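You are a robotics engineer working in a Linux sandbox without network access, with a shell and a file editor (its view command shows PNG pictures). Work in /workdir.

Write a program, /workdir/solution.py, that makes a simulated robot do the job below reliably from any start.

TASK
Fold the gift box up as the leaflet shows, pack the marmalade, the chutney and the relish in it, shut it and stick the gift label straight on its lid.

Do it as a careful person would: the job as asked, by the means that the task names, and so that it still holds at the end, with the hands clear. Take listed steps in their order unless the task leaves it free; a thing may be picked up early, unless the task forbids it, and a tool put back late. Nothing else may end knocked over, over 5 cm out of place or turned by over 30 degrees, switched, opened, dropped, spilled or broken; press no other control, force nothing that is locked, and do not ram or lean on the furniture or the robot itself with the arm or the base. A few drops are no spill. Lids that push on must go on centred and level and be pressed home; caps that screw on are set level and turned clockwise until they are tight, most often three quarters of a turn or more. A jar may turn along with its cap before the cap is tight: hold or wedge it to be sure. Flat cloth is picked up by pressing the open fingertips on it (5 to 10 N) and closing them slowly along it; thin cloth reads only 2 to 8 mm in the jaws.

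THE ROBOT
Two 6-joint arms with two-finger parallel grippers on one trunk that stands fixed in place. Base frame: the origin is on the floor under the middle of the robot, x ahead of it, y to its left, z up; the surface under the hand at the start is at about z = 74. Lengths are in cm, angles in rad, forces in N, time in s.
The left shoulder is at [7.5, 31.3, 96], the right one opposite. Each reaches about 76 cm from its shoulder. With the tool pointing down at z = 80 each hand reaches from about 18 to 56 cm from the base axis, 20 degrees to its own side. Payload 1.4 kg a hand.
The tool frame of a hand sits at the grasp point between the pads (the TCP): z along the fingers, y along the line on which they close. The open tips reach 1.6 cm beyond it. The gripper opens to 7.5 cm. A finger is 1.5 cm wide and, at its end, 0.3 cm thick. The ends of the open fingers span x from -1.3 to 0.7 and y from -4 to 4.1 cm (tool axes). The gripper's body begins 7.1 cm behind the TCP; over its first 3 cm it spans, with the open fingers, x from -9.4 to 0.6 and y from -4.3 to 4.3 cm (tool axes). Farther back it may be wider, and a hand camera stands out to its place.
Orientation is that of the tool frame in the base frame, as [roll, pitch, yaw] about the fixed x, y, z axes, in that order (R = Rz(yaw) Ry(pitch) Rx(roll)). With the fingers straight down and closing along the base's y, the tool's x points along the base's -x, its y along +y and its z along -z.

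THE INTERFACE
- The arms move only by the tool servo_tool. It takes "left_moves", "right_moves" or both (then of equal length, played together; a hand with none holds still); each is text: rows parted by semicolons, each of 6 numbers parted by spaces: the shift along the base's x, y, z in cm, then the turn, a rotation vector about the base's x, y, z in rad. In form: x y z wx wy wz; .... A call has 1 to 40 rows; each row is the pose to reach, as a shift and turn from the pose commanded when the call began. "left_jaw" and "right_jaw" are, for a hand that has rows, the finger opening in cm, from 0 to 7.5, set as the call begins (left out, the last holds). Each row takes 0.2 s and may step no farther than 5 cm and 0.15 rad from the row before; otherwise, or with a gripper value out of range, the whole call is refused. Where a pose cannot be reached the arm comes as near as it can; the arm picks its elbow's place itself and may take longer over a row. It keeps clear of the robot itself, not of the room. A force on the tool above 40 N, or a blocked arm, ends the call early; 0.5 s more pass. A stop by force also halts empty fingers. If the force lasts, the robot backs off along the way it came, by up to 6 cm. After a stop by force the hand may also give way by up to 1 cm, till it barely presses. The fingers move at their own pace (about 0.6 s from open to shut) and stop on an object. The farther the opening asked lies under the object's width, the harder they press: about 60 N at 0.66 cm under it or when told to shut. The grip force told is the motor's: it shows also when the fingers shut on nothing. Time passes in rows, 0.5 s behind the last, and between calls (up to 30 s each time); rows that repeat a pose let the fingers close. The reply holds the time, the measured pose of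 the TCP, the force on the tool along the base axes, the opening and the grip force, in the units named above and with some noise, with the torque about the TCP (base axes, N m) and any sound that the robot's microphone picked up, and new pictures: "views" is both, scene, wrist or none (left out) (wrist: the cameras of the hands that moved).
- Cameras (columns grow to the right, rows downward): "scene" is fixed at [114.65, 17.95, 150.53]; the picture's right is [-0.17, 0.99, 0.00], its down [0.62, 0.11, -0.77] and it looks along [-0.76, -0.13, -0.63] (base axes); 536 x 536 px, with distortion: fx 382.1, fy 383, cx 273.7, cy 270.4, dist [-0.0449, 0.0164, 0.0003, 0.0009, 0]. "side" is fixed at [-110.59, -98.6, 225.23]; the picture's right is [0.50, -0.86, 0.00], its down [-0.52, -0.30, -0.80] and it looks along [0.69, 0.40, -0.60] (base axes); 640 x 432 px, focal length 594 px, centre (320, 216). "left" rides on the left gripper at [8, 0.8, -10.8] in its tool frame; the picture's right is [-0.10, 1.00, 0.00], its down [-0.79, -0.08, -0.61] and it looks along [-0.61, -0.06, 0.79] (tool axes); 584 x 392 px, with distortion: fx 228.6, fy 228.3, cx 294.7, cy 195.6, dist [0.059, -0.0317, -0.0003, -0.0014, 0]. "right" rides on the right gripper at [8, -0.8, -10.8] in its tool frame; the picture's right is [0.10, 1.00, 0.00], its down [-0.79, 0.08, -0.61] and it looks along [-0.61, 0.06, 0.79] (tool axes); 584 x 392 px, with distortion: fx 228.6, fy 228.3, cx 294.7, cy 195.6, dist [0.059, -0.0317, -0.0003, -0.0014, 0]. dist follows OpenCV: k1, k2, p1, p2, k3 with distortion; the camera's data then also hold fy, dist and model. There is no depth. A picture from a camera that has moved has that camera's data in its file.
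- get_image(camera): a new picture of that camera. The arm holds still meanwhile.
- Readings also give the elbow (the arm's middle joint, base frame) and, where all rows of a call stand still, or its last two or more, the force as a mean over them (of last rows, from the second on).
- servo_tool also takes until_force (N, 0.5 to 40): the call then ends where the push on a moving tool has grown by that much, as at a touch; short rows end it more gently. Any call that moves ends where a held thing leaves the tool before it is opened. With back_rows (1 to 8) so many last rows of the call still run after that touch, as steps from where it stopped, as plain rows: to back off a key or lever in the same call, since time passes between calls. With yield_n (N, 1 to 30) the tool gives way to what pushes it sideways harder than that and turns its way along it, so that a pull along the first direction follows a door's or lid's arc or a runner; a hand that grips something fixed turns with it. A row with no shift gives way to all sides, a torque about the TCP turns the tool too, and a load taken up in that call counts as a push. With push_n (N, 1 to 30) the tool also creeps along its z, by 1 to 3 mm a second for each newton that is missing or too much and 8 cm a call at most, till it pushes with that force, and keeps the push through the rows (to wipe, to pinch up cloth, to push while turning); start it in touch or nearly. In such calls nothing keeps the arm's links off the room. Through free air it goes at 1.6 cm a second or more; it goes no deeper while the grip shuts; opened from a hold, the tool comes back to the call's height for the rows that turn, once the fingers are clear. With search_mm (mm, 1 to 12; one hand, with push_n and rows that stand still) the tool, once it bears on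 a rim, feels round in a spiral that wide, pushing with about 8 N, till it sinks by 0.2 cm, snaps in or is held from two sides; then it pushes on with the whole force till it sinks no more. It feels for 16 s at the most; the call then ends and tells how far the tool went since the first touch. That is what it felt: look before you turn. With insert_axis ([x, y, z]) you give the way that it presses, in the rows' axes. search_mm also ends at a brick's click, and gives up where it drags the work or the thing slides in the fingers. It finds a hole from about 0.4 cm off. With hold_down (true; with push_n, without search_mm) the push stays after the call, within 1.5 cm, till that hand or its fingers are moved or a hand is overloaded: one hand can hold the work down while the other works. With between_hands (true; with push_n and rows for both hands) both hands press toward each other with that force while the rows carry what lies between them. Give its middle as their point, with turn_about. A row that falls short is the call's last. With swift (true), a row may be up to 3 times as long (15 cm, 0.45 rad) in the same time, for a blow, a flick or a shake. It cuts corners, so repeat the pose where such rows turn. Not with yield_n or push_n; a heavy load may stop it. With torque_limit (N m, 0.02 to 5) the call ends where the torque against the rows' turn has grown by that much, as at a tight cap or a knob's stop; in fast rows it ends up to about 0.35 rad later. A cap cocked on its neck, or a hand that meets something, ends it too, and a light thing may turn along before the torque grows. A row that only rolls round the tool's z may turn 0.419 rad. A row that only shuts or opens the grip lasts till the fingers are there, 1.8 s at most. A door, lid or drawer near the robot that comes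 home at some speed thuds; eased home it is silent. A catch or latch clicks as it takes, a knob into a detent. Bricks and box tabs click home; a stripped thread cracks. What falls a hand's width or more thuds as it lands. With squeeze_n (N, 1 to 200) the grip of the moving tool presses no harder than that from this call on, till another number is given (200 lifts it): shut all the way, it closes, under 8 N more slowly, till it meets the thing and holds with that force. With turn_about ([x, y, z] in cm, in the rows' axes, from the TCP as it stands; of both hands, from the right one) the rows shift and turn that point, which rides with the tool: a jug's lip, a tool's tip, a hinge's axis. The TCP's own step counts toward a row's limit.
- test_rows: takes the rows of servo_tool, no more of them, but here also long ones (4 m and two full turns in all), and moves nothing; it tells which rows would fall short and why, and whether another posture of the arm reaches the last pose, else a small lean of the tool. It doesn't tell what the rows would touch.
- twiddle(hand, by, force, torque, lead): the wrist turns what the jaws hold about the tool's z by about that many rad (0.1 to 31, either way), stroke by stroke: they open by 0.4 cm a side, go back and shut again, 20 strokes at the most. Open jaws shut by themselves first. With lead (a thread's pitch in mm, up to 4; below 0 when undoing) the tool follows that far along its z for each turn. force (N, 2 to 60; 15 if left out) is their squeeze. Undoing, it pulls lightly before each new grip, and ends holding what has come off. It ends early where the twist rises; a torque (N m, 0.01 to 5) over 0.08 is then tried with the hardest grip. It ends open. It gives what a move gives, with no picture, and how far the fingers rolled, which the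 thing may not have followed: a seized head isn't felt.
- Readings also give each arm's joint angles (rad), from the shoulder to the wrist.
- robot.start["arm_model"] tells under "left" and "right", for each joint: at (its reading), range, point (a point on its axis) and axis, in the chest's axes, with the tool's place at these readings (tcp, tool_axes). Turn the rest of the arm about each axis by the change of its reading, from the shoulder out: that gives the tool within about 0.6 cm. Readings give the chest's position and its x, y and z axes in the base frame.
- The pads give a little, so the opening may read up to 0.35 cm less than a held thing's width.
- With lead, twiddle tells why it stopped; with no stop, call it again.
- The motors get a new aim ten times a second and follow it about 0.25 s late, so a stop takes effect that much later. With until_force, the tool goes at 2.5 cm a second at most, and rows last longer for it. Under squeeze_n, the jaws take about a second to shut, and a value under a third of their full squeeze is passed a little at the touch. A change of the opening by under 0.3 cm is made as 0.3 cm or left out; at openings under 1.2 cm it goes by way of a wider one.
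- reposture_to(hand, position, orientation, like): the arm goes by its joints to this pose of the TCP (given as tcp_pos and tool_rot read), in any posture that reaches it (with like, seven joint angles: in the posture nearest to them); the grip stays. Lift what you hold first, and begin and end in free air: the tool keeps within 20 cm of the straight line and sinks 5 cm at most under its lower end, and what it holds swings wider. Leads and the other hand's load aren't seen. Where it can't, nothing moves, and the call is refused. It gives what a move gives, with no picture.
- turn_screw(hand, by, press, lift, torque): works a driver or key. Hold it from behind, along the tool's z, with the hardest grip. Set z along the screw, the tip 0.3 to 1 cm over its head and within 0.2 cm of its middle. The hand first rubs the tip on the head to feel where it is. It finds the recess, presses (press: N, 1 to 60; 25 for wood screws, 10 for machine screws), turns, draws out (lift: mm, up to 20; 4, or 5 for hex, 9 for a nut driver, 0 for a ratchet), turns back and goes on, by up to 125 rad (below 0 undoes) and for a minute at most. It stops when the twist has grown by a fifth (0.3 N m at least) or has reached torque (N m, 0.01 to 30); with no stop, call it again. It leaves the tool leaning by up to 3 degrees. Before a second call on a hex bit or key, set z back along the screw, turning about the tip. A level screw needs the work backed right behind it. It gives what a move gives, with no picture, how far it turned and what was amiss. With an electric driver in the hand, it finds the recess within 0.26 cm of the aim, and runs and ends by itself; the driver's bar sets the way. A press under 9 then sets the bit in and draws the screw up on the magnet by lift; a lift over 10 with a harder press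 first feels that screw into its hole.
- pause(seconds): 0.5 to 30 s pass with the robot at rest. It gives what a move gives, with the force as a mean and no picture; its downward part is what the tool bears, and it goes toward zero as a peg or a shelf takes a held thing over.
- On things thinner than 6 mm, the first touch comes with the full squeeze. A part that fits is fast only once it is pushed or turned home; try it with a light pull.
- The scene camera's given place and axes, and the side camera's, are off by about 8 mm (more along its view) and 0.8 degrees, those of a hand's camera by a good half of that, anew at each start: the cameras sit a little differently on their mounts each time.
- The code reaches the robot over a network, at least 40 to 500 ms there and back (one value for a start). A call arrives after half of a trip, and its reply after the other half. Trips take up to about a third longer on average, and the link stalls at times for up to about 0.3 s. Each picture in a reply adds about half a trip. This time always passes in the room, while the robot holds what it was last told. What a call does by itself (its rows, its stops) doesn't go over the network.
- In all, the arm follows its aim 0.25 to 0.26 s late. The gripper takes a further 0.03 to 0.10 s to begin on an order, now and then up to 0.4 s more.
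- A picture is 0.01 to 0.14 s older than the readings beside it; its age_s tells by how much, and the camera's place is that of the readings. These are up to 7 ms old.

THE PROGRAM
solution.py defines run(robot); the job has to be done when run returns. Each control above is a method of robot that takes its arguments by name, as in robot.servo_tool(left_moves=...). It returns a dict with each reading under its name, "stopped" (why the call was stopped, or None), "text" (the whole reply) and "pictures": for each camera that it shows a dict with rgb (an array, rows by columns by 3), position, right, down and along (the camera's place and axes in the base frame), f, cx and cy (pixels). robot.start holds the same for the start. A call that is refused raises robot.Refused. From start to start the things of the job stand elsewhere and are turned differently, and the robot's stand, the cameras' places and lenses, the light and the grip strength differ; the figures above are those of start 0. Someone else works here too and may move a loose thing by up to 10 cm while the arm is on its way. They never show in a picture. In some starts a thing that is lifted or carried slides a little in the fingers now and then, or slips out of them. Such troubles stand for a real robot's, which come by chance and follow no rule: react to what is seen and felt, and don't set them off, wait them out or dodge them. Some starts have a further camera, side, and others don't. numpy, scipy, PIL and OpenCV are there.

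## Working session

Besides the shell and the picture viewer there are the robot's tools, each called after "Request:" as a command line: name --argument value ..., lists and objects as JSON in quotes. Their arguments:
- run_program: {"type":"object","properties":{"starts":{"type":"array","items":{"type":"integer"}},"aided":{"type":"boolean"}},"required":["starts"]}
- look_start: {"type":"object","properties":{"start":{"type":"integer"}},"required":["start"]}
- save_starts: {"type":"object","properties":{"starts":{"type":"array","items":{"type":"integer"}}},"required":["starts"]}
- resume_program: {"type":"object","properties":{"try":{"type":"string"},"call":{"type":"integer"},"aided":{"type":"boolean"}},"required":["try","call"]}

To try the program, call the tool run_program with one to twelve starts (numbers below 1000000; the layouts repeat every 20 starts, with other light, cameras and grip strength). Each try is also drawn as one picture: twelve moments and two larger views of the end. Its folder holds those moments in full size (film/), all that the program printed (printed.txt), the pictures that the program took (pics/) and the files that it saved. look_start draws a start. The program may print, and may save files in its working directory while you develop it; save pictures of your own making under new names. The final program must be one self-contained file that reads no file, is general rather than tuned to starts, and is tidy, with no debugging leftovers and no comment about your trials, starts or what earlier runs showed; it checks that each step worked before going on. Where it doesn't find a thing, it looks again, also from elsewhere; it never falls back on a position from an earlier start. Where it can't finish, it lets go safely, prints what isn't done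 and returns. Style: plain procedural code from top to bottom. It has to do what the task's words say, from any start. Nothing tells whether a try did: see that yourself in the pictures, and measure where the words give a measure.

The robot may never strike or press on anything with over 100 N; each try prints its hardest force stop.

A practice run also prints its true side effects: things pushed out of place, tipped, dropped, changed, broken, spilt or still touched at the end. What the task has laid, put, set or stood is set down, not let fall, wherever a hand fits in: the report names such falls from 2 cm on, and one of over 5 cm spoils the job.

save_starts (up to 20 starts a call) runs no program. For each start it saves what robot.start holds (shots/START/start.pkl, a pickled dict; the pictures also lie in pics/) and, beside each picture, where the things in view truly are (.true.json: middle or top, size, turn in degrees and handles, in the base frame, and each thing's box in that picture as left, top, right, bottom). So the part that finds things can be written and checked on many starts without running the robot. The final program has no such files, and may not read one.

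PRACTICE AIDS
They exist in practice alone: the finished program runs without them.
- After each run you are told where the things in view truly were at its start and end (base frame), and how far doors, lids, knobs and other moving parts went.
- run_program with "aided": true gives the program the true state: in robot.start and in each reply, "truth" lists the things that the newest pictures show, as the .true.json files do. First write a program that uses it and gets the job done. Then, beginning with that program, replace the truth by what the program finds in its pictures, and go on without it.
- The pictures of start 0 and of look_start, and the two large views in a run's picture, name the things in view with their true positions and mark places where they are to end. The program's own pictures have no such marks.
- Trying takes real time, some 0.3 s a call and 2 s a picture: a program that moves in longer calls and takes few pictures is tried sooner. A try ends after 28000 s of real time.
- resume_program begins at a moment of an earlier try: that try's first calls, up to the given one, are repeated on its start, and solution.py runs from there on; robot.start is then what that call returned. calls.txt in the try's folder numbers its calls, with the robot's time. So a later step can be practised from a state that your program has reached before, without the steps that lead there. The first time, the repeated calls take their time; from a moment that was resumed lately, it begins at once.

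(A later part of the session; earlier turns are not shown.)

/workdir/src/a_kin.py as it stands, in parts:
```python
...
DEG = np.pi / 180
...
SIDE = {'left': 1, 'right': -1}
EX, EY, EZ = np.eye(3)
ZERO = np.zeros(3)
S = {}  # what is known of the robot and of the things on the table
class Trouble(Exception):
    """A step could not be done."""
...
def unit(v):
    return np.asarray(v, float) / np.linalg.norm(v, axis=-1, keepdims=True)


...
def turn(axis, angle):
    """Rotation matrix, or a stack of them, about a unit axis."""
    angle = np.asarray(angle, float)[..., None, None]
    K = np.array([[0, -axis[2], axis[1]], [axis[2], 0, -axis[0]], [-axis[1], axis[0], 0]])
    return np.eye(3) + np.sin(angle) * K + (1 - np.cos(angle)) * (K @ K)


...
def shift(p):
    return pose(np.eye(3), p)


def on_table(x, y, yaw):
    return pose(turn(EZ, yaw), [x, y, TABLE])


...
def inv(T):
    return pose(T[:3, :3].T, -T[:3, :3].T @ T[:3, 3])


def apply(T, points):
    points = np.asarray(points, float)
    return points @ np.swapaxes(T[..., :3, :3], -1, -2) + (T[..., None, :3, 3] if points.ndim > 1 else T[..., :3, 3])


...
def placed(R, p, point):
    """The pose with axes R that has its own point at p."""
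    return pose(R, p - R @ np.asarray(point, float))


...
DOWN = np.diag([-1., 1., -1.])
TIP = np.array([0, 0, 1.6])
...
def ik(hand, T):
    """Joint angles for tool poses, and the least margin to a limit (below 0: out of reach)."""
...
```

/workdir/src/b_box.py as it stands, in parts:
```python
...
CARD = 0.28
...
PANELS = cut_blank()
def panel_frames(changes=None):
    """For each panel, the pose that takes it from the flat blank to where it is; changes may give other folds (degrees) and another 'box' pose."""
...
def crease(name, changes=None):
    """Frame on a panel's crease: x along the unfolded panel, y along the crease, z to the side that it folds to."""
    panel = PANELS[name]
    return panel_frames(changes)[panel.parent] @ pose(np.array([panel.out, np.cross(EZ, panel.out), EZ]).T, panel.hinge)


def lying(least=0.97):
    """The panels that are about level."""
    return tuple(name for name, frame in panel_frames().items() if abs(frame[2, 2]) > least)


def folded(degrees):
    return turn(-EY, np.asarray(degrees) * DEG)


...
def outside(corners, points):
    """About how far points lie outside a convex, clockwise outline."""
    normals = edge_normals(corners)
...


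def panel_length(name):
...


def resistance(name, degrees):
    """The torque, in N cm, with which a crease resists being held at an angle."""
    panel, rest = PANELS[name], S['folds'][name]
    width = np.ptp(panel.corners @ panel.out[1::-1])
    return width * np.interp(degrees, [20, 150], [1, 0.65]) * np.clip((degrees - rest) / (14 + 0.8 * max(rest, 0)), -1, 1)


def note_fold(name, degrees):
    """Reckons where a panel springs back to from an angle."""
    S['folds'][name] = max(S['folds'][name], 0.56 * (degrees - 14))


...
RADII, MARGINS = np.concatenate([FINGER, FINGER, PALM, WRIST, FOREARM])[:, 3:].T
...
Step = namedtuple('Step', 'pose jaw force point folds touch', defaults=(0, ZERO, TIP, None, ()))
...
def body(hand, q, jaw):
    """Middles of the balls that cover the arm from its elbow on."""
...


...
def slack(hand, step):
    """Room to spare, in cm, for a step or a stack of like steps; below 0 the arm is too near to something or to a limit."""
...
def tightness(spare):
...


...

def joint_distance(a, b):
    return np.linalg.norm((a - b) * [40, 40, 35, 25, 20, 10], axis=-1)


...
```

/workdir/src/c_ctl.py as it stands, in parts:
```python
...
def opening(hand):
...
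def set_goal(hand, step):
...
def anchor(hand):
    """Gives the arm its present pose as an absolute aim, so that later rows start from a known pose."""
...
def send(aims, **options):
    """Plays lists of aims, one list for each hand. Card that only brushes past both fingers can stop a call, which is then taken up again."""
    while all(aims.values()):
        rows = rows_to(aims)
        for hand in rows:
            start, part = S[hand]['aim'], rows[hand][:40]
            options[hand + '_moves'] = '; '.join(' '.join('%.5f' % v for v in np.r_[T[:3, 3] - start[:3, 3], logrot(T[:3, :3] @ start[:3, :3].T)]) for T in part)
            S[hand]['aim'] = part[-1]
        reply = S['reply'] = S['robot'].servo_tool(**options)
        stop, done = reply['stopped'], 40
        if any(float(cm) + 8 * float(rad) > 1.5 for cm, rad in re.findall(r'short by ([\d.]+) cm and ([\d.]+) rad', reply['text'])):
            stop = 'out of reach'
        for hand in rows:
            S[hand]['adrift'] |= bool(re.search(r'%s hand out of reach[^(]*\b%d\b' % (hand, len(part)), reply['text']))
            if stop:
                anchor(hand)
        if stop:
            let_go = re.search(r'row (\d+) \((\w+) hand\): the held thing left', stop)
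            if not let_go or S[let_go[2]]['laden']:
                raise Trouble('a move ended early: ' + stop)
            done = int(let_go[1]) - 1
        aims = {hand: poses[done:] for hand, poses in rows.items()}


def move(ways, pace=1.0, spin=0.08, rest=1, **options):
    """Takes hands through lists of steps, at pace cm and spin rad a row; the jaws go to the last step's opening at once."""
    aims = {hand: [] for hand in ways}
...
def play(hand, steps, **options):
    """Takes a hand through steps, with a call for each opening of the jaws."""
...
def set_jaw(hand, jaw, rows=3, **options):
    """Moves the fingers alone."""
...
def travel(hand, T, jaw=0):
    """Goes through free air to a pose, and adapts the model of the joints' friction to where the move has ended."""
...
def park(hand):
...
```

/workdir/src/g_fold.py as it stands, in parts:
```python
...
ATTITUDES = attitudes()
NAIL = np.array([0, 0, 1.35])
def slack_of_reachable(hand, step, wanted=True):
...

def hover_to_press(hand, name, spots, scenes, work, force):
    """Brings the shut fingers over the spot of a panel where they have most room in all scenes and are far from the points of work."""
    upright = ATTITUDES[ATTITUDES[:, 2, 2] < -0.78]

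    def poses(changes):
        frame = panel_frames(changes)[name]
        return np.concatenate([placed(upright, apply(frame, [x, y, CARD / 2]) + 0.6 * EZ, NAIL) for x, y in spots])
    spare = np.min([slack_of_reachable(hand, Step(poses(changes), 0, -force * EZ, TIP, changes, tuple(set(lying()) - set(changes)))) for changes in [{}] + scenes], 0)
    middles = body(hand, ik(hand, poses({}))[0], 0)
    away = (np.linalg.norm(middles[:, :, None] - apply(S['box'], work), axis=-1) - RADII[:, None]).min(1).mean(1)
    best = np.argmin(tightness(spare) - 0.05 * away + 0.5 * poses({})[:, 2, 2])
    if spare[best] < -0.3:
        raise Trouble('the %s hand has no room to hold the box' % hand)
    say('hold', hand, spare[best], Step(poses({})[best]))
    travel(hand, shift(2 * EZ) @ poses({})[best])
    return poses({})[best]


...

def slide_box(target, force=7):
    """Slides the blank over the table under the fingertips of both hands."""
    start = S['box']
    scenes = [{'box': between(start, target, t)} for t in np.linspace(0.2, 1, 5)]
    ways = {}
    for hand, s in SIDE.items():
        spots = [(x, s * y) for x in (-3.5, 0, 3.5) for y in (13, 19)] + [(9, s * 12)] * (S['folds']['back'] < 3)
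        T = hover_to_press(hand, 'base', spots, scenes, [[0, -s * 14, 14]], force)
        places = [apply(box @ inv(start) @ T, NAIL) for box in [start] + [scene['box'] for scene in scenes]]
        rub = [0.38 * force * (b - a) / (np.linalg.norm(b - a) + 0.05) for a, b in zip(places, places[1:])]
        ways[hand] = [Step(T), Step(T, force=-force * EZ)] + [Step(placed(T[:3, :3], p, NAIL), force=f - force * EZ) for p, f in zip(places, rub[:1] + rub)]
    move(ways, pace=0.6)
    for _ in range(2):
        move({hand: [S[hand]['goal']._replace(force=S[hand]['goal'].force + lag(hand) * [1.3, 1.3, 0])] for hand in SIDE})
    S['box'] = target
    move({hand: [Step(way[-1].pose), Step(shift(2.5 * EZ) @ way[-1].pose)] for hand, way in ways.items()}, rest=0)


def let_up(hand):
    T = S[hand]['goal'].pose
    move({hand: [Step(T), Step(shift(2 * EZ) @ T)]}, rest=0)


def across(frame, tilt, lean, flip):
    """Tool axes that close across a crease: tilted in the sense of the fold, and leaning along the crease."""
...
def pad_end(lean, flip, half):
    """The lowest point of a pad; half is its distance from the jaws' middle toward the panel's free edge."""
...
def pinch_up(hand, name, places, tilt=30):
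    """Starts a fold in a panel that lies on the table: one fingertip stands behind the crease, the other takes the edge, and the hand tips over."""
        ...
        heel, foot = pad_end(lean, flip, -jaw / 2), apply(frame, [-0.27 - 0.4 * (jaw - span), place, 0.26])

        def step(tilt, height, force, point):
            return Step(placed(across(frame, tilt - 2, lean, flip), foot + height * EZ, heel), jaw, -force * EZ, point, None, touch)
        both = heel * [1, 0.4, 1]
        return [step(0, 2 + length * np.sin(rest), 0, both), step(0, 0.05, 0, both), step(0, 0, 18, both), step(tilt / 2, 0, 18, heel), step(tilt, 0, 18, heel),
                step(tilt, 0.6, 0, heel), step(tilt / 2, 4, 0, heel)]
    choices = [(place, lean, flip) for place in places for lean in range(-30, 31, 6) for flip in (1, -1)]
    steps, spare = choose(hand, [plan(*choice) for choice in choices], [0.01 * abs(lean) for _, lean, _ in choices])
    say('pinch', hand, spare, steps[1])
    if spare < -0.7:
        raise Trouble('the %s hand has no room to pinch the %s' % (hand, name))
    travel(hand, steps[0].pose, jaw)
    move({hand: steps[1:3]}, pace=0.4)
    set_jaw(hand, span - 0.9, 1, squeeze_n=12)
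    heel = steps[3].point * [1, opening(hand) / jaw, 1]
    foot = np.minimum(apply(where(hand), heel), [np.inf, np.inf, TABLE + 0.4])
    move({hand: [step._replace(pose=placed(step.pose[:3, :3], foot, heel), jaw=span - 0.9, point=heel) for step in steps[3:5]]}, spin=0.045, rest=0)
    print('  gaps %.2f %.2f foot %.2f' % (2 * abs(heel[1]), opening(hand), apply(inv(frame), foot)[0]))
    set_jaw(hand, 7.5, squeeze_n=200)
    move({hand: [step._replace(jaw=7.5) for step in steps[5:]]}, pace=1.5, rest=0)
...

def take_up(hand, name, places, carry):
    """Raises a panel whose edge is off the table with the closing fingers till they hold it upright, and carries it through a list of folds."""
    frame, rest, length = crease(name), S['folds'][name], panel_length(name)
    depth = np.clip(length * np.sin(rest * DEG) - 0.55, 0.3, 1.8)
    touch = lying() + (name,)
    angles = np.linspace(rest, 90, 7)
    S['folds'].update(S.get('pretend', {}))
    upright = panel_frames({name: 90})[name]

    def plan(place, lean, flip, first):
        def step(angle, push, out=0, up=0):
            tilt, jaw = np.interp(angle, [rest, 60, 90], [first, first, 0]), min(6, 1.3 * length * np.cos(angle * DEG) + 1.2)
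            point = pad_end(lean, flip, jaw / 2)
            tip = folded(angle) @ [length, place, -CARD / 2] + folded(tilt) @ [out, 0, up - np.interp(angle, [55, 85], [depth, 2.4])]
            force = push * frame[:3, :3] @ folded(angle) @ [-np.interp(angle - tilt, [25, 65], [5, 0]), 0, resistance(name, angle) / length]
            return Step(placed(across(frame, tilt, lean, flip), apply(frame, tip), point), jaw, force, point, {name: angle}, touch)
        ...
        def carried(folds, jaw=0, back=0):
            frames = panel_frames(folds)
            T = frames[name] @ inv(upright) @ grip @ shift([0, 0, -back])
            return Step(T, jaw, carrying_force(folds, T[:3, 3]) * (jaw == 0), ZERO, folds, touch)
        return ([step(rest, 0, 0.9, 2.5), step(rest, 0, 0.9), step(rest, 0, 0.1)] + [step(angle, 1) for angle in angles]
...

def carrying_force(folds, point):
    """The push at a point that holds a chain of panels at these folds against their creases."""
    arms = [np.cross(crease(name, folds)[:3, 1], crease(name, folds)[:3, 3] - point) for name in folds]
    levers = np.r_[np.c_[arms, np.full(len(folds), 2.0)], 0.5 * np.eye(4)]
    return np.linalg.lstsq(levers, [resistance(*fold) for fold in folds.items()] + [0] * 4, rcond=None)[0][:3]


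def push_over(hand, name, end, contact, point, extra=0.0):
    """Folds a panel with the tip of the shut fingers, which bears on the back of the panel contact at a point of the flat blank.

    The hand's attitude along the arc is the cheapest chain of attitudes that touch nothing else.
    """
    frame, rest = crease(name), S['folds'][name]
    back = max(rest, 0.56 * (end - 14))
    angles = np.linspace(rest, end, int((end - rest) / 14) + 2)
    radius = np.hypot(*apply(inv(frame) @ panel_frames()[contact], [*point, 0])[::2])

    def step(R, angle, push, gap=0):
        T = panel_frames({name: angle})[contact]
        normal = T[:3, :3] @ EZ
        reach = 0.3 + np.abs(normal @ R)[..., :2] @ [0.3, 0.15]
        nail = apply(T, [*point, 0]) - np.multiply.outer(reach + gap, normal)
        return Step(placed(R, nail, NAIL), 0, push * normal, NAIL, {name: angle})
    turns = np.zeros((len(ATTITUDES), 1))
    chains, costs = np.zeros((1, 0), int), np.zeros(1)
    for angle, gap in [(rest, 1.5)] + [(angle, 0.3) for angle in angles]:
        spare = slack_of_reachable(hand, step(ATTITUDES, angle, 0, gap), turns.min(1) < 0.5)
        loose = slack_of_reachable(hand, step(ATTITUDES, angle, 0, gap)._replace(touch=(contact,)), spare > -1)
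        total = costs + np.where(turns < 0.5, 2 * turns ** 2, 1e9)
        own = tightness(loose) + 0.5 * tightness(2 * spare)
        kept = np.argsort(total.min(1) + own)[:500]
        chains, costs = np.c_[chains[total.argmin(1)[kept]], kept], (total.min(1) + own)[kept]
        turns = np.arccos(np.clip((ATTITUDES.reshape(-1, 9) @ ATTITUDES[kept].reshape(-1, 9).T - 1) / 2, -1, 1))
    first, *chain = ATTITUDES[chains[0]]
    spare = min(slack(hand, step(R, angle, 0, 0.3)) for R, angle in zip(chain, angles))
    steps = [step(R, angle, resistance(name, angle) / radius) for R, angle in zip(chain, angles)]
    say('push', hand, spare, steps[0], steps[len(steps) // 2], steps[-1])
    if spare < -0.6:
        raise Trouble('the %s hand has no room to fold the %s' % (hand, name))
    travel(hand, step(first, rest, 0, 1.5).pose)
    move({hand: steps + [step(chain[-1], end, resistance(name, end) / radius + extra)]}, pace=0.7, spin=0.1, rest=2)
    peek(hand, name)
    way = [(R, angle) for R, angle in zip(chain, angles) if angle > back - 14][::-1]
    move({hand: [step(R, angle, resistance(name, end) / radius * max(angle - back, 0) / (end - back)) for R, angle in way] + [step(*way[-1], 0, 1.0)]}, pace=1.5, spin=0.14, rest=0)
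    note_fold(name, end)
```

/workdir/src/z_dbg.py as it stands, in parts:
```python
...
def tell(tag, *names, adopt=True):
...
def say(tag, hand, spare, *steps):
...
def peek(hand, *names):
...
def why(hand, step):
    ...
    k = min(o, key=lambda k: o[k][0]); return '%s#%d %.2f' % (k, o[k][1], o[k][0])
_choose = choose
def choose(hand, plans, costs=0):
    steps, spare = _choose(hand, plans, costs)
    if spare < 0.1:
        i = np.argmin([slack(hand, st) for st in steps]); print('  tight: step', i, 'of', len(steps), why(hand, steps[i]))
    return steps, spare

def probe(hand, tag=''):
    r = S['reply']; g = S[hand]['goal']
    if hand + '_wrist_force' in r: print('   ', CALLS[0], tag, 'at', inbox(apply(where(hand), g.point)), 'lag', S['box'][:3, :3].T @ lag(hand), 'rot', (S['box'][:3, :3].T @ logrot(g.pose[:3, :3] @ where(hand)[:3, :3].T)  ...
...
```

View /workdir/v/layouts.png

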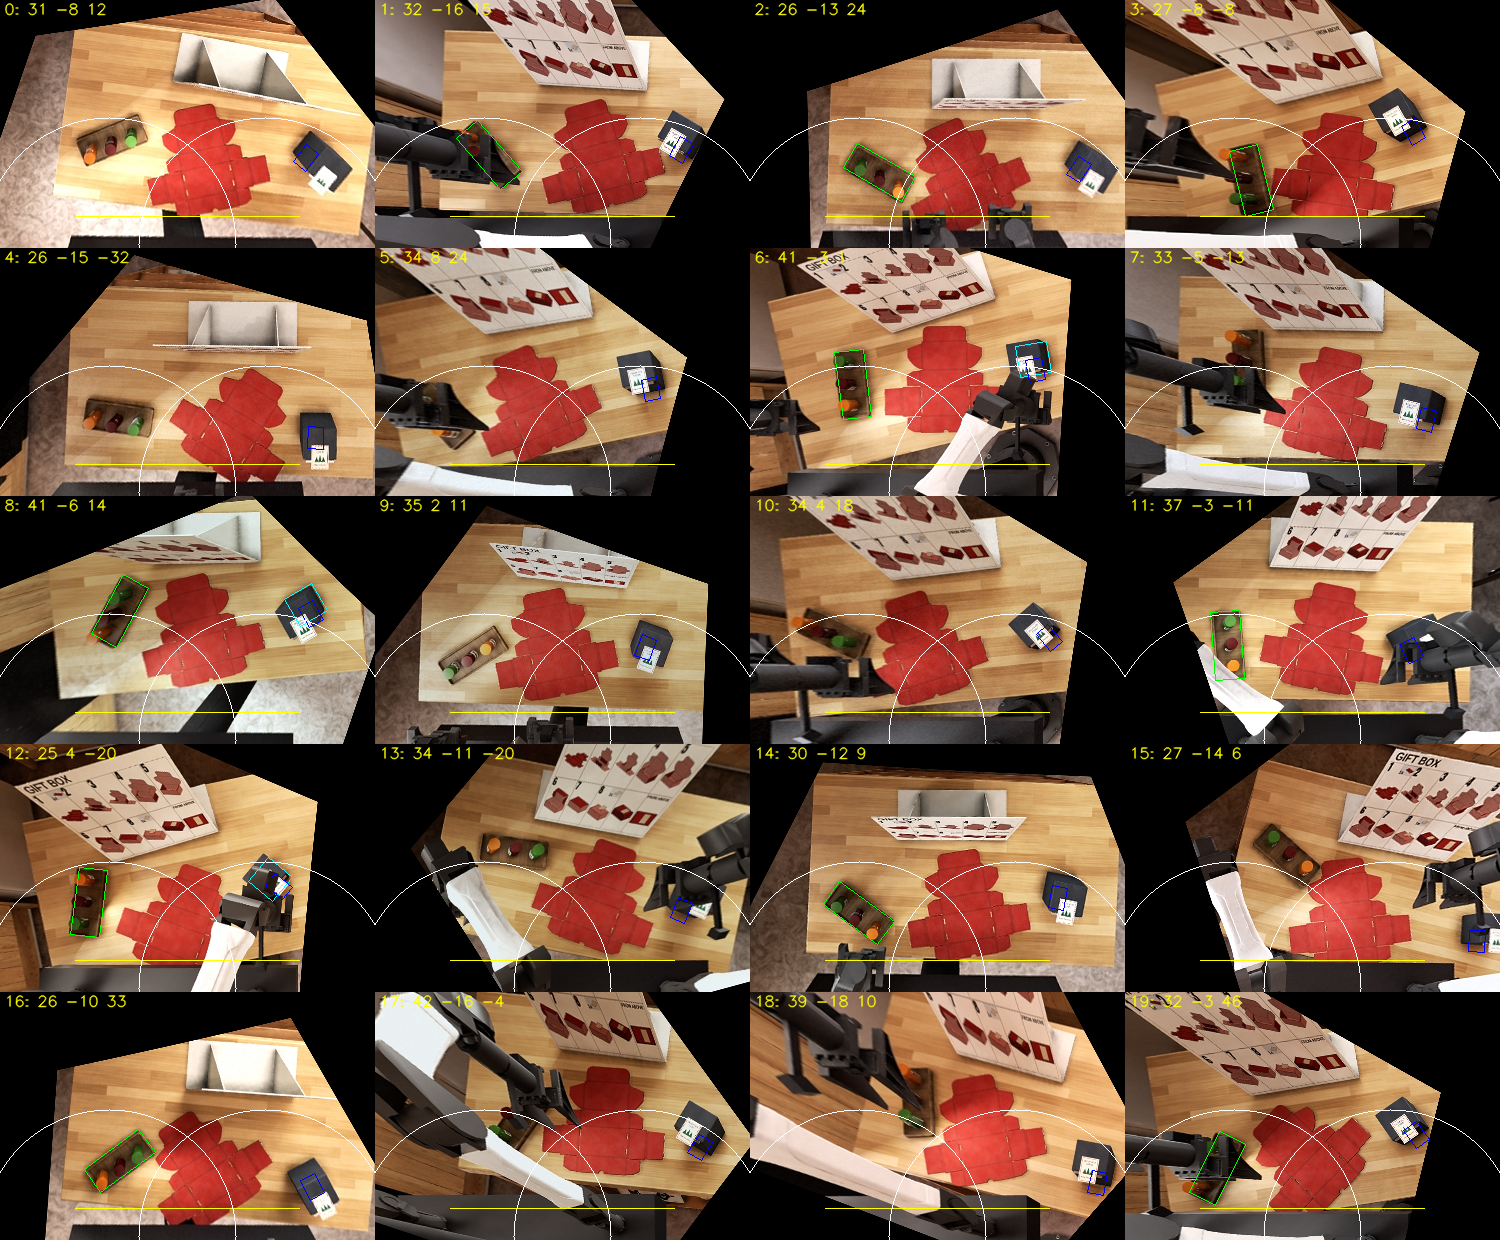

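```bash
cd /workdir && python3 - <<'E'
p='/workdir/src/c_ctl.py'; s=open(p).read()
s=s.replace("""            if stop:
                anchor(hand)
        if stop:
            let_go = re.search(r'row (\\d+) \\((\\w+) hand\\): the held thing left', stop)
            if not let_go or S[let_go[2]]['laden']:
                raise Trouble('a move ended early: ' + stop)
            done = int(let_go[1]) - 1
""","""        if stop:
            rows = {hand: rows.get(hand, [S[hand]['aim']] * max(map(len, rows.values()))) for hand in SIDE}
            goals = {hand: S[hand]['goal'] for hand in SIDE}
            for hand in SIDE:
                anchor(hand)
            let_go = re.search(r'row (\\d+) \\((\\w+) hand\\): the held thing left', stop)
            if not let_go or S[let_go[2]]['laden']:
                raise Trouble('a move ended early: ' + stop)
            done = int(let_go[1]) - 1
            for hand in SIDE:
                set_goal(hand, goals[hand])
""")
open(p,'w').write(s)
p='/workdir/src/b_box.py'; s=open(p).read()
s=s.replace('''def resistance(name, degrees):
    """The torque, in N cm, with which a crease resists being held at an angle."""
    panel, rest = PANELS[name], S['folds'][name]
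''','''def rest_after(name, degrees):
    """Where a panel springs back to from an angle."""
    return max(S['folds'][name], 0.56 * (degrees - 14))


def resistance(name, degrees, farthest=0):
    """The torque, in N cm, with which a crease resists being held at an angle."""
    panel, rest = PANELS[name], rest_after(name, farthest)
''').replace('''def note_fold(name, degrees):
    """Reckons where a panel springs back to from an angle."""
    S['folds'][name] = max(S['folds'][name], 0.56 * (degrees - 14))
''','''def note_fold(name, degrees):
    S['folds'][name] = rest_after(name, degrees)
''')
open(p,'w').write(s)
p='/workdir/src/g_fold.py'; s=open(p).read()
a=s.index("def carrying_force"); b=s.index("def push_over")
s=s[:a]+'''def carrying_force(folds, held, point):
    """The push at a point of the held panel that keeps the first of the folds against its crease, with a little pull away from the crease."""
    name = next(iter(folds))
    frame, torque = crease(name, folds), resistance(name, folds[name])
    if name != held:
        point, torque = crease(held, folds)[:3, 3], torque - resistance(held, folds[held], 90)
    arm = apply(inv(frame), point) * [1, 0, 1]
    return frame[:3, :3] @ (np.cross(-EY, arm) * torque / (arm @ arm) + unit(arm))


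'''+s[b:]
s=s.replace("carrying_force(folds, T[:3, 3])","carrying_force(folds, name, T[:3, 3])").replace("    S['folds'].update(S.get('pretend', {}))\n","")
a=s.index("def hover_to_press"); b=s.index("def slide_box")
s=s[:a]+'''def hover_to_press(hand, spots, scenes, work, force, jaw):
    """Brings the fingertips over the spot of the lying card where they have most room in all scenes and are far from the points of work."""
    axes = ATTITUDES[ATTITUDES[:, 2, 2] < -0.78]
    if jaw:
        axes = (turn(EZ, np.arange(0, 360, 10)[:, None] * DEG) @ turn(EY, np.arange(-36, 37, 6) * DEG) @ DOWN).reshape(-1, 3, 3)
    spots, axes = np.repeat([[x, y, CARD + 0.3] for x, y in spots], len(axes), 0), np.tile(axes, (len(spots), 1, 1))
    poses = placed(axes, apply(S['box'], spots), NAIL)
    tips = apply(inv(S['box']) @ poses, [TIP + jaw / 2 * EY, TIP - jaw / 2 * EY])
    on_card = np.any([(outside(PANELS[name].corners, tips) < -0.9).all(-1) for name in lying()], 0)
    spare = np.zeros(len(poses)) + 9
    for changes in [{}] + scenes:
        step = Step(placed(axes, apply(changes.get('box', S['box']), spots), NAIL), jaw, -force * EZ, TIP, changes, tuple(set(lying()) - set(changes)))
        spare = np.minimum(spare, slack_of_reachable(hand, step, on_card & (spare > -0.5)))
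    middles = body(hand, ik(hand, poses)[0], jaw)
    away = (np.linalg.norm(middles[:, :, None] - apply(S['box'], work), axis=-1) - RADII[:, None]).min(1).mean(1)
    best = np.argmin(tightness(spare) - 0.05 * away + 0.5 * poses[:, 2, 2])
    say('hold', hand, spare[best], Step(poses[best]))
    if spare[best] < -0.3:
        raise Trouble('the %s hand has no room to hold the box' % hand)
    travel(hand, shift(2 * EZ) @ poses[best], jaw)
    return poses[best]


def hold_down(hand, spots, scenes, work, jaw=6, force=18):
    T = hover_to_press(hand, spots, scenes, work, force, jaw)
    move({hand: [Step(T, jaw), Step(T, jaw, -force * EZ)]}, pace=0.5)


'''+s[b:]
s=s.replace("hover_to_press(hand, 'base', spots, scenes, [[0, -s * 14, 14]], force)","hover_to_press(hand, spots, scenes, [[0, -s * 14, 14]], force, 0)")
s=s.replace("""    T = S[hand]['goal'].pose
    move({hand: [Step(T), Step(shift(2 * EZ) @ T)]}, rest=0)""","""    T, jaw = S[hand]['goal'][:2]
    move({hand: [Step(T, jaw), Step(shift(2 * EZ) @ T, jaw)]}, rest=0)""")
open(p,'w').write(s)
E
cat > dev/f1.py <<'E'
def start_fold(hand, name, places, least=10):
    for k in range(5):
        if S['folds'][name] >= least: return
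        pinch_up(hand, name, places, 30 if S['folds'][name] < 5 else 35); tell('pinched', name)
def job():
    S['each'] = 1
    way = [(20,70),(50,45),(80,25),(110,5),(125,0),(142,-3),(110,0),(90,10),(70,20)]
    take_up('left', 'tuck', [0, 3, 5.5], [dict(zip(('back','tuck'), w)) for w in way]); S['folds'].update(back=64, tuck=25); tell('scooped', 'back', 'lid', 'tuck')
    S['each'] = 0
    let_up('right'); slide_box(on_table(38, -2, 0)); tell('dragged'); park('right')
    start_fold('left', 'front', [-7, -4, 4, 7])
    hold_down('right', [(x, -19) for x in (-1, 0, 1)], [{'back': a} for a in (100, 130, 160, 175)], [[0, 5, 15]]); tell('held')
    push_over('left', 'back', 175, 'lid', (16.5, 7.5), 2); tell('pushed', 'back', 'lid', 'tuck', 'front')
    take_up('left', 'front', [-7, -4, 4], [{'front': 80}]); note_fold('front', 90); tell('scooped', 'front', 'back')
E
./go dev/f1.py 037_start9/s0 off
```

```text
  tight: step 16 of 22 trunk#66 -3.84
  take l -3.84 (25.7 -0.5 0.9 z-0-5-8 x-0+8-5) (11.6 -0.5 20.3 z-0-5-8 x-0+8-5)
TROUBLE the left hand has no room to raise the tuck
```

```bash
cd /workdir && sed -i 's/(125,0),(142,-3)/(130,-4)/' dev/f1.py; ./go dev/f1.py 037_start9/s0 off
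```

```text
  take l 1.01 (25.7 5.0 0.9 z-0-5-8 x-0+8-5) (11.6 5.0 20.3 z-0-5-8 x-0+8-5)
  grip 0
  hold l 0.63 (3.5 18.9 0.3 z-0-3-9 x-9+1+0)
  hold r 0.54 (-3.4 -18.9 0.4 z+2+3-8 x+3+8+4)
  pinch l 0.48 (-8.7 7.0 0.3 z+0+0-9 x+0+9+0)
  gaps 6.50 5.55 foot 1.52
  pinch l 0.47 (-8.7 7.0 0.3 z+0+0-9 x+0+9+0)
  gaps 6.50 5.47 foot 1.49
  hold r -9.00 (-1.0 -18.9 0.4 z+0+5-7 x+0+7+5)
TROUBLE the right hand has no room to hold the box
```

```bash
cd /workdir && python3 - <<'E'
p='/workdir/src/g_fold.py'; s=open(p).read()
s=s.replace("np.any([(outside(PANELS[name].corners, tips) < -0.9).all(-1) for name in lying()], 0)","np.any([outside(PANELS[name].corners, tips) < -0.7 for name in lying()], 0).all(-1)").replace("jaw=6, force=18","jaw=5, force=18")
open(p,'w').write(s)
E
sed -i 's/\[(x, -19) for x in (-1, 0, 1)\]/[(x, y) for x in (-4, -2, 0, 2, 4) for y in (-18, -20, -22)]/' dev/f1.py; ./go dev/f1.py 037_start9/s0 off | tail -4
```

```text
  push l -0.40 (11.1 7.3 9.5 z-1-9-2 x-7-0+5) (0.8 7.4 9.7 z-2-5-7 x-8-1+4) (-5.1 7.4 1.4 z-1-4-8 x-9-2+2)
  tight: step 9 of 14 tuck#66 -0.46
  take l -0.46 (-8.8 -4.5 1.7 z+2-5-7 x+1+8-5) (-6.4 -4.5 4.5 z+1-5-7 x+1+8-5)
  grip 0
```

Request:
resume_program --try "037_start9" --call 46 --aided true

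```text
start 9: the program ran to its end; ended at 286 s after 69 calls; force stops 0; side effects: jam box right inner is still touched; picture: runs/045_start9/film.png
truly, at the start (base frame, cm): gift box middle [35.3, 2.1, 74.1], turned -79.0 degrees; marmalade middle [43.5, 27.5, 76.7], turned 24.0 degrees; gift box inside top [35.7, 2.2, 74.3], turned -79.0 degrees; chutney middle [39.0, 34.4, 76.7], turned 33.0 degrees; relish middle [34.5, 41.2, 76.7], turned 42.0 degrees; gift label middle [41.8, -32.0, 81.5], turned -110.0 degrees; gift box front wall middle [26.6, 0.3, 74.1], turned to 0.0 degrees (shut 90.0, open 0.0); gift box right front ear middle [29.1, -11.4, 74.1], turned to -0.0 degrees (shut 90.0, open 0.0); gift box right outer wall middle [37.9, -10.8, 74.1], turned to -0.0 degrees (shut 90.0, open 0.0); gift box left front ear middle [24.3, 12.1, 74.1], turned to -0.0 degrees (shut 90.0, open 0.0); gift box right wall top middle [38.6, -14.3, 74.1], turned to 0.0 degrees (shut 90.0, open 0.0); gift box left inner wall middle [31.3, 21.9, 74.1], turned to 0.0 degrees (shut 90.0, open 0.0); gift box left outer wall middle [32.7, 14.9, 74.1], turned to -0.0 degrees (shut 90.0, open 0.0); gift box back wall middle [44.0, 3.8, 74.1], turned to -0.0 degrees (shut 90.0, open 0.0); gift box left wall top middle [32.0, 18.4, 74.1], turned to 0.0 degrees (shut 90.0, open 0.0); gift box right inner wall middle [39.3, -17.7, 74.1], turned to 0.0 degrees (shut 90.0, open 0.0)
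truly, at the end (base frame, cm): gift box middle [37.9, -0.5, 74.2], turned -87.0 degrees; marmalade middle [44.7, 28.3, 76.7], turned 28.0 degrees; gift box inside top [38.3, -0.5, 74.3], turned -87.0 degrees; chutney middle [39.8, 34.8, 76.7], turned 37.0 degrees; relish middle [34.8, 41.4, 76.7], turned 46.0 degrees; gift label middle [41.8, -32.0, 81.5], turned -110.0 degrees; gift box right inner wall middle [38.8, -20.7, 74.1], turned to 0.2 degrees (shut 90.0, open 0.0); gift box right wall top middle [38.7, -17.2, 74.1], turned to -0.1 degrees (shut 90.0, open 0.0); gift box right outer wall middle [38.5, -13.6, 74.1], turned to -0.0 degrees (shut 90.0, open 0.0); gift box left front ear middle [28.6, 11.1, 74.9], turned to -0.0 degrees (shut 90.0, open 0.0); gift box front wall middle [29.1, -0.9, 74.9], turned to 13.2 degrees (shut 90.0, open 0.0); gift box right front ear middle [29.8, -12.9, 74.9], turned to 1.0 degrees (shut 90.0, open 0.0); gift box left outer wall middle [37.3, 12.6, 74.2], turned to 0.0 degrees (shut 90.0, open 0.0); gift box right back ear middle [46.1, -12.1, 76.6], turned to 0.2 degrees (shut 90.0, open 0.0); gift box left wall top middle [37.1, 16.2, 74.2], turned to -0.1 degrees (shut 90.0, open 0.0); label feeder middle [45.6, -33.4, 77.7], turned -110.0 degrees
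truly, parts that move: gift box front wall turns from 90 (shut) to 0 (open) degrees: 0 at the start, 0 to 41.4 on the way, 13.2 at the end; gift box right front ear turns from 90 (shut) to 0 (open) degrees: -0 at the start, -0 to 1 on the way, 1 at the end; gift box right outer wall turns from 90 (shut) to 0 (open) degrees: -0 at the start, -0 to 1.1 on the way, -0 at the end; gift box left front ear turns from 90 (shut) to 0 (open) degrees: -0 at the start, -0 to -0 on the way, -0 at the end; gift box right wall top turns from 90 (shut) to 0 (open) degrees: 0 at the start, -0.1 to 0 on the way, -0.1 at the end; gift box left inner wall turns from 90 (shut) to 0 (open) degrees: 0 at the start, 0 to 0.1 on the way, 0.1 at the end; gift box left outer wall turns from 90 (shut) to 0 (open) degrees: -0 at the start, -0 to 0.1 on the way, 0 at the end; gift box back wall turns from 90 (shut) to 0 (open) degrees: -0 at the start, -0 to 83.1 on the way, 50.6 at the end
  take l 1.01
  grip 0.2
56 top lag 0.9 tuck=90(19) box -0.1 0.0 0
    57 [20, 70][0.7 0.  0.9] at [22.3   5.99 11.13] lag [-0.23 -0.12  0.02] rot [0. 1. 0.] F [ 2. -0. -3.] gap 0.2 60.0
58 top lag 0.3 back=11(0) lid=9(-0) tuck=71(19) box 0.0 0.0 -0
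    59 [50, 45][-0.1 -0.   1.4] at [17.18  6.22 18.58] lag [-0.75 -0.35 -0.03] rot [-0.  2. -0.] F [ 6. -1. -1.] gap 0.2 60.3
60 top lag 0.8 back=37(0) lid=12(-0) tuck=48(19) box -0.2 0.1 0 tilt 1
    61 [80, 25][-1.1 -0.   1.2] at [ 8.33  6.11 22.98] lag [-0.96 -0.24 -0.76] rot [-0.  2. -1.] F [ 7. -0.  2.] gap 0.2 59.9
62 top lag 1.3 back=68(0) lid=10(-0) tuck=30(19) box -0.2 0.1 0 tilt 1
    63 [110, 5][-1.8 -0.   0.4] at [-1.72  6.26 22.56] lag [-0.74 -0.39 -1.43] rot [ 0.  3. -1.] F [3. 2. 6.] gap 0.2 60.1
67 top lag 1.7 lid=9(-0) tuck=12(19) box -0.2 0.1 0 tilt 1
    68 [130, -4][-1.9 -0.  -0.3] at [-8.36  6.09 19.16] lag [-0.19 -0.23 -1.56] rot [ 0.  2. -1.] F [-5.  9. 13.] gap 0.2 59.9
72 top lag 1.6 lid=12(-0) tuck=-0(19) box -0.2 0.1 0 tilt 1
    73 [110, 0][-1.9 -0.   0.4] at [-1.35  6.24 22.79] lag [-0.71 -0.37 -1.49] rot [ 0.  3. -0.] F [-3.  7.  5.] gap 0.2 59.7
77 top lag 1.7 lid=6(-0) tuck=6(19) box -0.1 0.1 0 tilt 1
    78 [90, 10][-1.5 -0.   1. ] at [ 5.36  6.25 23.6 ] lag [-0.6  -0.38 -1.02] rot [ 0.  3. -0.] F [-3.  5.  1.] gap 0.2 60.0
79 top lag 1.2 back=83(0) lid=4(-0) tuck=16(19) box -0.1 0.1 0
    80 [70, 20][-1.  -0.   1.4] at [12.12  6.23 22.4 ] lag [-0.5  -0.36 -0.79] rot [ 0.  2. -0.] F [-4.  3. -1.] gap 0.2 60.1
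81 top lag 1.0 back=65(0) lid=3(-0) tuck=25(19) box -0.1 0.1 0
    82 [70, 20][0. 0. 0.] at [11.45  5.74 22.02] lag [ 0.16  0.13 -0.42] rot [ 1. -0. -0.] F [-1.  1.  0.] gap 3.5 0.1
83 top lag 0.5 back=63(0) tuck=25(19) box -0.1 0.1 0
    84 [70, 20][0. 0. 0.] at [11.53  7.68 24.42] lag [0.09 0.09 0.12] rot [0. 0. 0.] F [-1. -1. -2.] gap 3.5 0.0
85 top lag 0.2 back=54(0) tuck=25(19) box -0.1 0.1 0
86 scooped back=54(64) lid=1 tuck=25 box -0.1 0.1 0
  hold l 0.63
  hold r 0.54
95 dragged  box -0.2 0.8 1
  pinch l 0.48
  gaps 6.96 6.36 foot -0.20
104 pinched back=51(54) front=9 box -0.1 0.0 0
  pinch l 0.48
  gaps 7.10 6.08 foot -0.43
111 pinched front=13(17) box 0.2 -0.1 0
  hold r 0.10
115 held  box 0.0 0.0 0
  push l -0.67
TROUBLE the left hand has no room to fold the back
```

```bash
cd /workdir && python3 - <<'E'
p='/workdir/src/g_fold.py'; s=open(p).read()
s=s.replace("""    def step(R, angle, push, gap=0):
        T = panel""","""    touch = (contact,) + tuple(child for child, panel in PANELS.items() if panel.parent == contact)

    def step(R, angle, push, gap=0):
        T = panel""").replace("[*point, 0])[::2])\n\n","[*point, 0])[::2])\n")
s=s.replace("._replace(touch=(contact,)), spare > -1)","._replace(touch=touch), spare > -1.3)").replace("0.5 * tightness(2 * spare)","0.5 * tightness(1.5 * spare)")
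s=s.replace("spare = min(slack(hand, step(R, angle, 0, 0.3)) for R, angle in zip(chain, angles))","""spare = min(slack(hand, step(R, angle, 0, 0.3)._replace(touch=touch)) for R, angle in zip(chain, angles))
    print('   strict', why(hand, min((step(R, angle, 0, 0.3) for R, angle in zip(chain, angles)), key=lambda st: slack(hand, st))))""").replace("if spare < -0.6:","if spare < -0.4:")
open(p,'w').write(s)
E
cat > dev/f1.py <<'E'
def job():
    push_over('left', 'back', 175, 'lid', (16.5, 7.5), 2); tell('pushed', 'back', 'lid', 'tuck', 'front')
    take_up('left', 'front', [-7, -4, 4], [{'front': 80}]); note_fold('front', 90); tell('scooped', 'front', 'back')
    push_over('left', 'front', 178, 'front', (-10.8, 3), 2); tell('pushed', 'front')
E
./go dev/f1.py 045_start9/c115 off
```

```text
   strict left wing#43 -0.67
  push l -0.29 (13.0 7.3 8.0 z-1-9-2 x-7-0+5) (0.8 7.3 9.7 z-2-6-6 x-9+1+2) (-5.2 7.3 1.5 z-2-6-6 x-9+1+2)
  tight: step 9 of 14 tuck#65 -0.96
  take l -0.96 (-9.0 7.6 1.1 z+1+2-9 x-0+9+2) (-6.4 7.6 4.2 z+2+2-9 x-0+9+2)
TROUBLE the left hand has no room to raise the front
```

```bash
cd /workdir && python3 - <<'E'
p='/workdir/src/g_fold.py'; s=open(p).read()
a=s.index("def take_up"); b=s.index("def carrying_force")
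s=s[:a]+'''def scoop(name, stance, jaw, tilt, angle, push=1, out=0, up=0):
    """The step in which the outer finger of the open hand bears on a panel's edge or, once the panel leans away, on its back."""
    place, lean, flip = stance
    frame, length = crease(name), panel_length(name)
    depth = np.interp(angle, [55, 85, 120], [np.clip(length * np.sin(S['folds'][name] * DEG) - 0.45, 0.3, 1.8), 2.4, 1.8])
    tip = folded(angle) @ [length, place, -CARD / 2] - depth * folded(max(angle, 90 + tilt)) @ EX + folded(tilt) @ [out, 0, up]
    force = push * frame[:3, :3] @ folded(angle) @ [-np.interp(angle - tilt, [25, 65], [5, 0]), 0, resistance(name, angle) / np.hypot(*tip[::2])]
    point = pad_end(lean, flip, jaw / 2)
    return Step(placed(across(frame, tilt, lean, flip), apply(frame, tip), point), jaw, force, point, {name: angle}, lying() + (name,))


def scoop_to(name, stance, jaw, first, last, end):
    rest = S['folds'][name]
    return ([scoop(name, stance, jaw, first, rest, 0, out, up) for out, up in [(0.9, 2.5), (0.9, 0), (0.1, 0)]]
            + [scoop(name, stance, jaw, np.interp(angle, [60, 90], [first, last]), angle) for angle in np.linspace(rest, end, int((end - rest) / 14) + 2)])


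def stances(places, most=33):
    return [(place, lean, flip) for place in places for lean in np.linspace(-most, most, 7) for flip in (1, -1)]


def sweep_flat(hand, name, places):
    """Folds a panel whose edge is off the table right over, and lets it come back gently."""
    def plan(stance, first, last):
        back = [scoop(name, stance, 3.5, last, angle, (angle - 90) / 90) for angle in (160, 135, 110, 90)]
        return scoop_to(name, stance, 3.5, first, last, 177) + [scoop(name, stance, 3.5, last, 178, 2)] + back + [scoop(name, stance, 3.5, last, 88, 0, 1, up) for up in (0, 3.5)]
    choices = [(stance, first, last) for stance in stances(places) for first, last in [(-10, -16), (-15, -25)]]
    steps = choose(hand, [plan(*choice) for choice in choices], [0.004 * abs(stance[1]) for stance, _, _ in choices], 'fold the ' + name)
    travel(hand, steps[0].pose, 3.5)
    move({hand: steps[1:-6]}, pace=0.4, rest=2); peek(hand, name)
    move({hand: steps[-6:]}, rest=0)
    note_fold(name, 177)


def take_up(hand, name, places, carry):
    """Raises a panel whose edge is off the table till the fingers can grip it, and carries it through a list of folds."""
    upright = panel_frames({name: 90})[name]

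    def plan(stance, first):
        grip = scoop(name, stance, 4.5, 0, 90, 0, 2.1)

        def carried(folds, jaw=0, back=0):
            T = panel_frames(folds)[name] @ inv(upright) @ grip.pose @ shift([0, 0, -back])
            return Step(T, jaw, carrying_force(folds, name, T[:3, 3]) * (jaw == 0), ZERO, folds, grip.touch)
        return (scoop_to(name, stance, 4.5, first, 0, 90) + [scoop(name, stance, 1.5, 0, 90)] + [carried(folds) for folds in [{name: 90}] + carry]
                + [carried(carry[-1], 3.5), carried(carry[-1], 3.5, 3.5)])
    choices = [(stance, first) for stance in stances(places) for first in (-15, -8, -1)]
    steps = choose(hand, [plan(*choice) for choice in choices], [0.004 * abs(stance[1]) + 0.01 * abs(first + 10) for stance, first in choices], 'raise the ' + name)
    travel(hand, steps[0].pose, steps[0].jaw)
    play(hand, steps[1:-len(carry) - 2], pace=0.4)
    set_jaw(hand, 0, 1); print('  grip', opening(hand))
    for st in steps[-len(carry) - 2:]:
        play(hand, [st])
        if S.get('each'): probe(hand, str(list(st.folds.values())) + str((S['box'][:3, :3].T @ st.force).round(1))); peek(hand, *st.folds)


'''+s[b:]
s=s.replace("""    steps, spare = choose(hand, [plan(*choice) for choice in choices], [0.01 * abs(lean) for _, lean, _ in choices])
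    say('pinch', hand, spare, steps[1])
    if spare < -0.7:
        raise Trouble('the %s hand has no room to pinch the %s' % (hand, name))
""","""    steps = choose(hand, [plan(*choice) for choice in choices], [0.01 * abs(lean) for _, lean, _ in choices], 'pinch the ' + name)
""")
open(p,'w').write(s)
p='/workdir/src/b_box.py'; s=open(p).read()
a=s.index("def choose"); b=s.index("def joint_distance")
s=s[:a]+'''def choose(hand, plans, costs, purpose):
    """Of plans with like steps, the one with the most room at the least cost."""
    spare = np.array([slack(hand, Step(*(np.array(part) for part in list(zip(*steps))[:4]), *steps[0][4:])) for steps in zip(*plans)])
    best = np.argmin(tightness(spare).max(0) + tightness(spare).mean(0) + costs)
    chosen(hand, plans[best], spare[:, best], purpose)
    if spare[:, best].min() < -0.4:
        raise Trouble('the %s hand has no room to %s' % (hand, purpose))
    return plans[best]


'''+s[b:]
open(p,'w').write(s)
p='/workdir/src/z_dbg.py'; s=open(p).read()
a=s.index("_choose = choose"); b=s.index("def probe")
s=s[:a]+'''def chosen(hand, steps, spare, purpose):
    say(purpose, hand, spare.min(), steps[1], steps[len(steps) // 2], steps[-3])
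    if spare.min() < 0.1: print('  tight: step', spare.argmin(), 'of', len(steps), why(hand, steps[spare.argmin()]))
'''+s[b:]
open(p,'w').write(s)
E
cat > dev/f1.py <<'E'
def job():
    push_over('left', 'back', 175, 'lid', (16.5, 7.5), 2); tell('pushed', 'back', 'lid', 'tuck', 'front')
    sweep_flat('left', 'front', [-7, -4, 4]); tell('swept', 'front', 'back')
E
time ./go dev/f1.py 045_start9/c115 off
```

```text
   strict left wing#43 -0.67
  push l -0.29 (13.0 7.3 8.0 z-1-9-2 x-7-0+5) (0.8 7.3 9.7 z-2-6-6 x-9+1+2) (-5.2 7.3 1.5 z-2-6-6 x-9+1+2)
  fold the front l 0.56 (-10.9 7.0 0.7 z+2+0-9 x+0+9+0) (-1.7 7.0 4.9 z+4+0-8 x+0+9+0) (-4.2 7.0 5.0 z+4+0-8 x+0+9+0)
real	0m9.359s
user	0m10.528s
sys	0m0.294s
```

Request:
resume_program --try "045_start9" --call 115 --aided true

```text
start 9: the program ran to its end; ended at 323 s after 14 calls; force stops 0; side effects: jam box right inner is still touched; picture: runs/046_start9/film.png
truly, at the start (base frame, cm): gift box middle [35.3, 2.1, 74.1], turned -79.0 degrees; marmalade middle [43.5, 27.5, 76.7], turned 24.0 degrees; gift box inside top [35.7, 2.2, 74.3], turned -79.0 degrees; chutney middle [39.0, 34.4, 76.7], turned 33.0 degrees; relish middle [34.5, 41.2, 76.7], turned 42.0 degrees; gift label middle [41.8, -32.0, 81.5], turned -110.0 degrees; gift box front wall middle [26.6, 0.3, 74.1], turned to 0.0 degrees (shut 90.0, open 0.0); gift box right front ear middle [29.1, -11.4, 74.1], turned to -0.0 degrees (shut 90.0, open 0.0); gift box right outer wall middle [37.9, -10.8, 74.1], turned to -0.0 degrees (shut 90.0, open 0.0); gift box left front ear middle [24.3, 12.1, 74.1], turned to -0.0 degrees (shut 90.0, open 0.0); gift box right wall top middle [38.6, -14.3, 74.1], turned to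 0.0 degrees (shut 90.0, open 0.0); gift box left inner wall middle [31.3, 21.9, 74.1], turned to 0.0 degrees (shut 90.0, open 0.0); gift box left outer wall middle [32.7, 14.9, 74.1], turned to -0.0 degrees (shut 90.0, open 0.0); gift box back wall middle [44.0, 3.8, 74.1], turned to -0.0 degrees (shut 90.0, open 0.0); gift box left wall top middle [32.0, 18.4, 74.1], turned to 0.0 degrees (shut 90.0, open 0.0); gift box right inner wall middle [39.3, -17.7, 74.1], turned to 0.0 degrees (shut 90.0, open 0.0)
truly, at the end (base frame, cm): gift box middle [37.9, -0.5, 74.2], turned -87.0 degrees; marmalade middle [44.7, 28.3, 76.7], turned 28.0 degrees; gift box inside top [38.3, -0.5, 74.3], turned -87.0 degrees; relish middle [34.8, 41.4, 76.7], turned 46.0 degrees; gift label middle [41.8, -32.0, 81.5], turned -110.0 degrees; gift box right inner wall middle [38.8, -20.7, 74.1], turned to 0.4 degrees (shut 90.0, open 0.0); gift box right wall top middle [38.7, -17.2, 74.1], turned to -0.3 degrees (shut 90.0, open 0.0); gift box left lid wing middle [42.1, 10.8, 85.9], turned to 1.0 degrees (shut 90.0, open 0.0); gift box right outer wall middle [38.5, -13.6, 74.2], turned to -0.0 degrees (shut 90.0, open 0.0); gift box left back ear middle [43.5, 11.8, 77.2], turned to -3.6 degrees (shut 90.0, open 0.0); gift box lid middle [42.7, -0.3, 85.9], turned to 23.7 degrees (shut 90.0, open 0.0); gift box right front ear middle [29.8, -12.9, 74.8], turned to 1.0 degrees (shut 90.0, open 0.0); gift box right back ear middle [44.7, -12.2, 77.2], turned to -4.3 degrees (shut 90.0, open 0.0); gift box back wall middle [43.9, -0.2, 77.4], turned to 83.1 degrees (shut 90.0, open 0.0); gift box tuck flap middle [39.5, -0.4, 93.5], turned to 17.4 degrees (shut 90.0, open 0.0); gift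 box right lid wing middle [43.2, -11.4, 85.9], turned to 0.1 degrees (shut 90.0, open 0.0)
truly, parts that move: gift box front wall turns from 90 (shut) to 0 (open) degrees: 0 at the start, 0 to 41.4 on the way, 7.4 at the end; gift box right front ear turns from 90 (shut) to 0 (open) degrees: -0 at the start, -0 to 1 on the way, 1 at the end; gift box right outer wall turns from 90 (shut) to 0 (open) degrees: -0 at the start, -0 to 1.1 on the way, -0 at the end; gift box left front ear turns from 90 (shut) to 0 (open) degrees: -0 at the start, -0 to -0 on the way, -0 at the end; gift box right wall top turns from 90 (shut) to 0 (open) degrees: 0 at the start, -0.3 to 0 on the way, -0.3 at the end; gift box left inner wall turns from 90 (shut) to 0 (open) degrees: 0 at the start, 0 to 0.1 on the way, 0.1 at the end; gift box left outer wall turns from 90 (shut) to 0 (open) degrees: -0 at the start, -0 to 0.1 on the way, 0 at the end; gift box back wall turns from 90 (shut) to 0 (open) degrees: -0 at the start, -0 to 83.1 on the way, 83.1 at the end
   strict left wing#43 -0.67
  push l -0.29
124 top lag 2.1 front=7(13) lbe=-16(0) lid=47(0) box 0.0 0.0 0
129 pushed back=83(90) lbe=-4(0) lid=24(0) rbe=-4(0) tuck=17(25) box 0.0 0.0 0
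  fold the front l -1.45
  tight: step 16 of 23 tuck#66 -1.45
TROUBLE the left hand has no room to fold the front
```

```bash
cd /workdir && sed -i 's/0\.56 \* (degrees - 14)/0.61 * (degrees - 18)/' src/b_box.py && python3 - <<'E'
p='/workdir/src/g_fold.py'; s=open(p).read()
s=s.replace("back = max(rest, 0.56 * (end - 14))","back = rest_after(name, end)")
s=s.replace("""def sweep_flat(hand, name, places):
    \"\"\"Folds a panel whose edge is off the table right over, and lets it come back gently.\"\"\"
""","""def sweep_over(hand, name, places, end):
    \"\"\"Folds a panel whose edge is off the table far over, and lets it come back gently.\"\"\"
    rest = rest_after(name, end)

""")
s=s.replace("""        back = [scoop(name, stance, 3.5, last, angle, (angle - 90) / 90) for angle in (160, 135, 110, 90)]
        return scoop_to(name, stance, 3.5, first, last, 177) + [scoop(name, stance, 3.5, last, 178, 2)] + back + [scoop(name, stance, 3.5, last, 88, 0, 1, up) for up in (0, 3.5)]
""","""        back = [scoop(name, stance, 3.5, last, rest + part * (end - rest), part) for part in (0.75, 0.5, 0.25)]
        return scoop_to(name, stance, 3.5, first, last, end) + back + [scoop(name, stance, 3.5, last, rest, 0, 1, up) for up in (0, 3.5)]
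""").replace("[(-10, -16), (-15, -25)]","[(-8, 0), (-14, -14)]").replace("steps[1:-6]","steps[1:-5]").replace("steps[-6:]","steps[-5:]").replace("note_fold(name, 177)","note_fold(name, end)")
open(p,'w').write(s)
E
cat > dev/f1.py <<'E'
def job():
    hold_down('right', [(x, y) for x in (-4, -2, 0, 2, 4) for y in (-18, -20, -22)], [{'back': a, 'front': a} for a in (60, 90, 120, 150)], [[0, 5, 15]]); tell('held')
    sweep_over('left', 'front', [-7, -4, 4], 152); tell('swept', 'front', 'back')
    push_over('left', 'back', 150, 'lid', (15.5, 7.5)); tell('pushed', 'back', 'lid', 'tuck', 'front')
    push_over('left', 'left front ear', 150, 'left front ear', (-8.3, 13.7)); tell('pushed', 'left front ear', 'front')
    push_over('left', 'left back ear', 150, 'left back ear', (8.3, 13.7)); tell('pushed', 'left back ear', 'back')
E
time ./go dev/f1.py 045_start9/c111 off
```

```text
  hold r 0.05 (-1.9 -20.1 0.4 z+3-2-8 x-7+4-4)
  fold the front l 0.67 (-11.0 7.0 0.6 z+1+0-9 x+0+9+0) (-3.6 7.0 4.4 z+0+0-9 x+0+9+0) (-3.3 7.0 4.4 z+0+0-9 x+0+9+0)
   strict left wing#43 -0.67
  push l -0.66 (12.4 7.3 7.2 z-1-9-2 x-7-0+5) (4.5 7.3 9.8 z-3-7-4 x-8+2+3) (-2.7 7.3 5.4 z-3-7-4 x-8+2+3)
TROUBLE the left hand has no room to fold the back
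real	0m5.956s
user	0m6.825s
sys	0m0.459s
```

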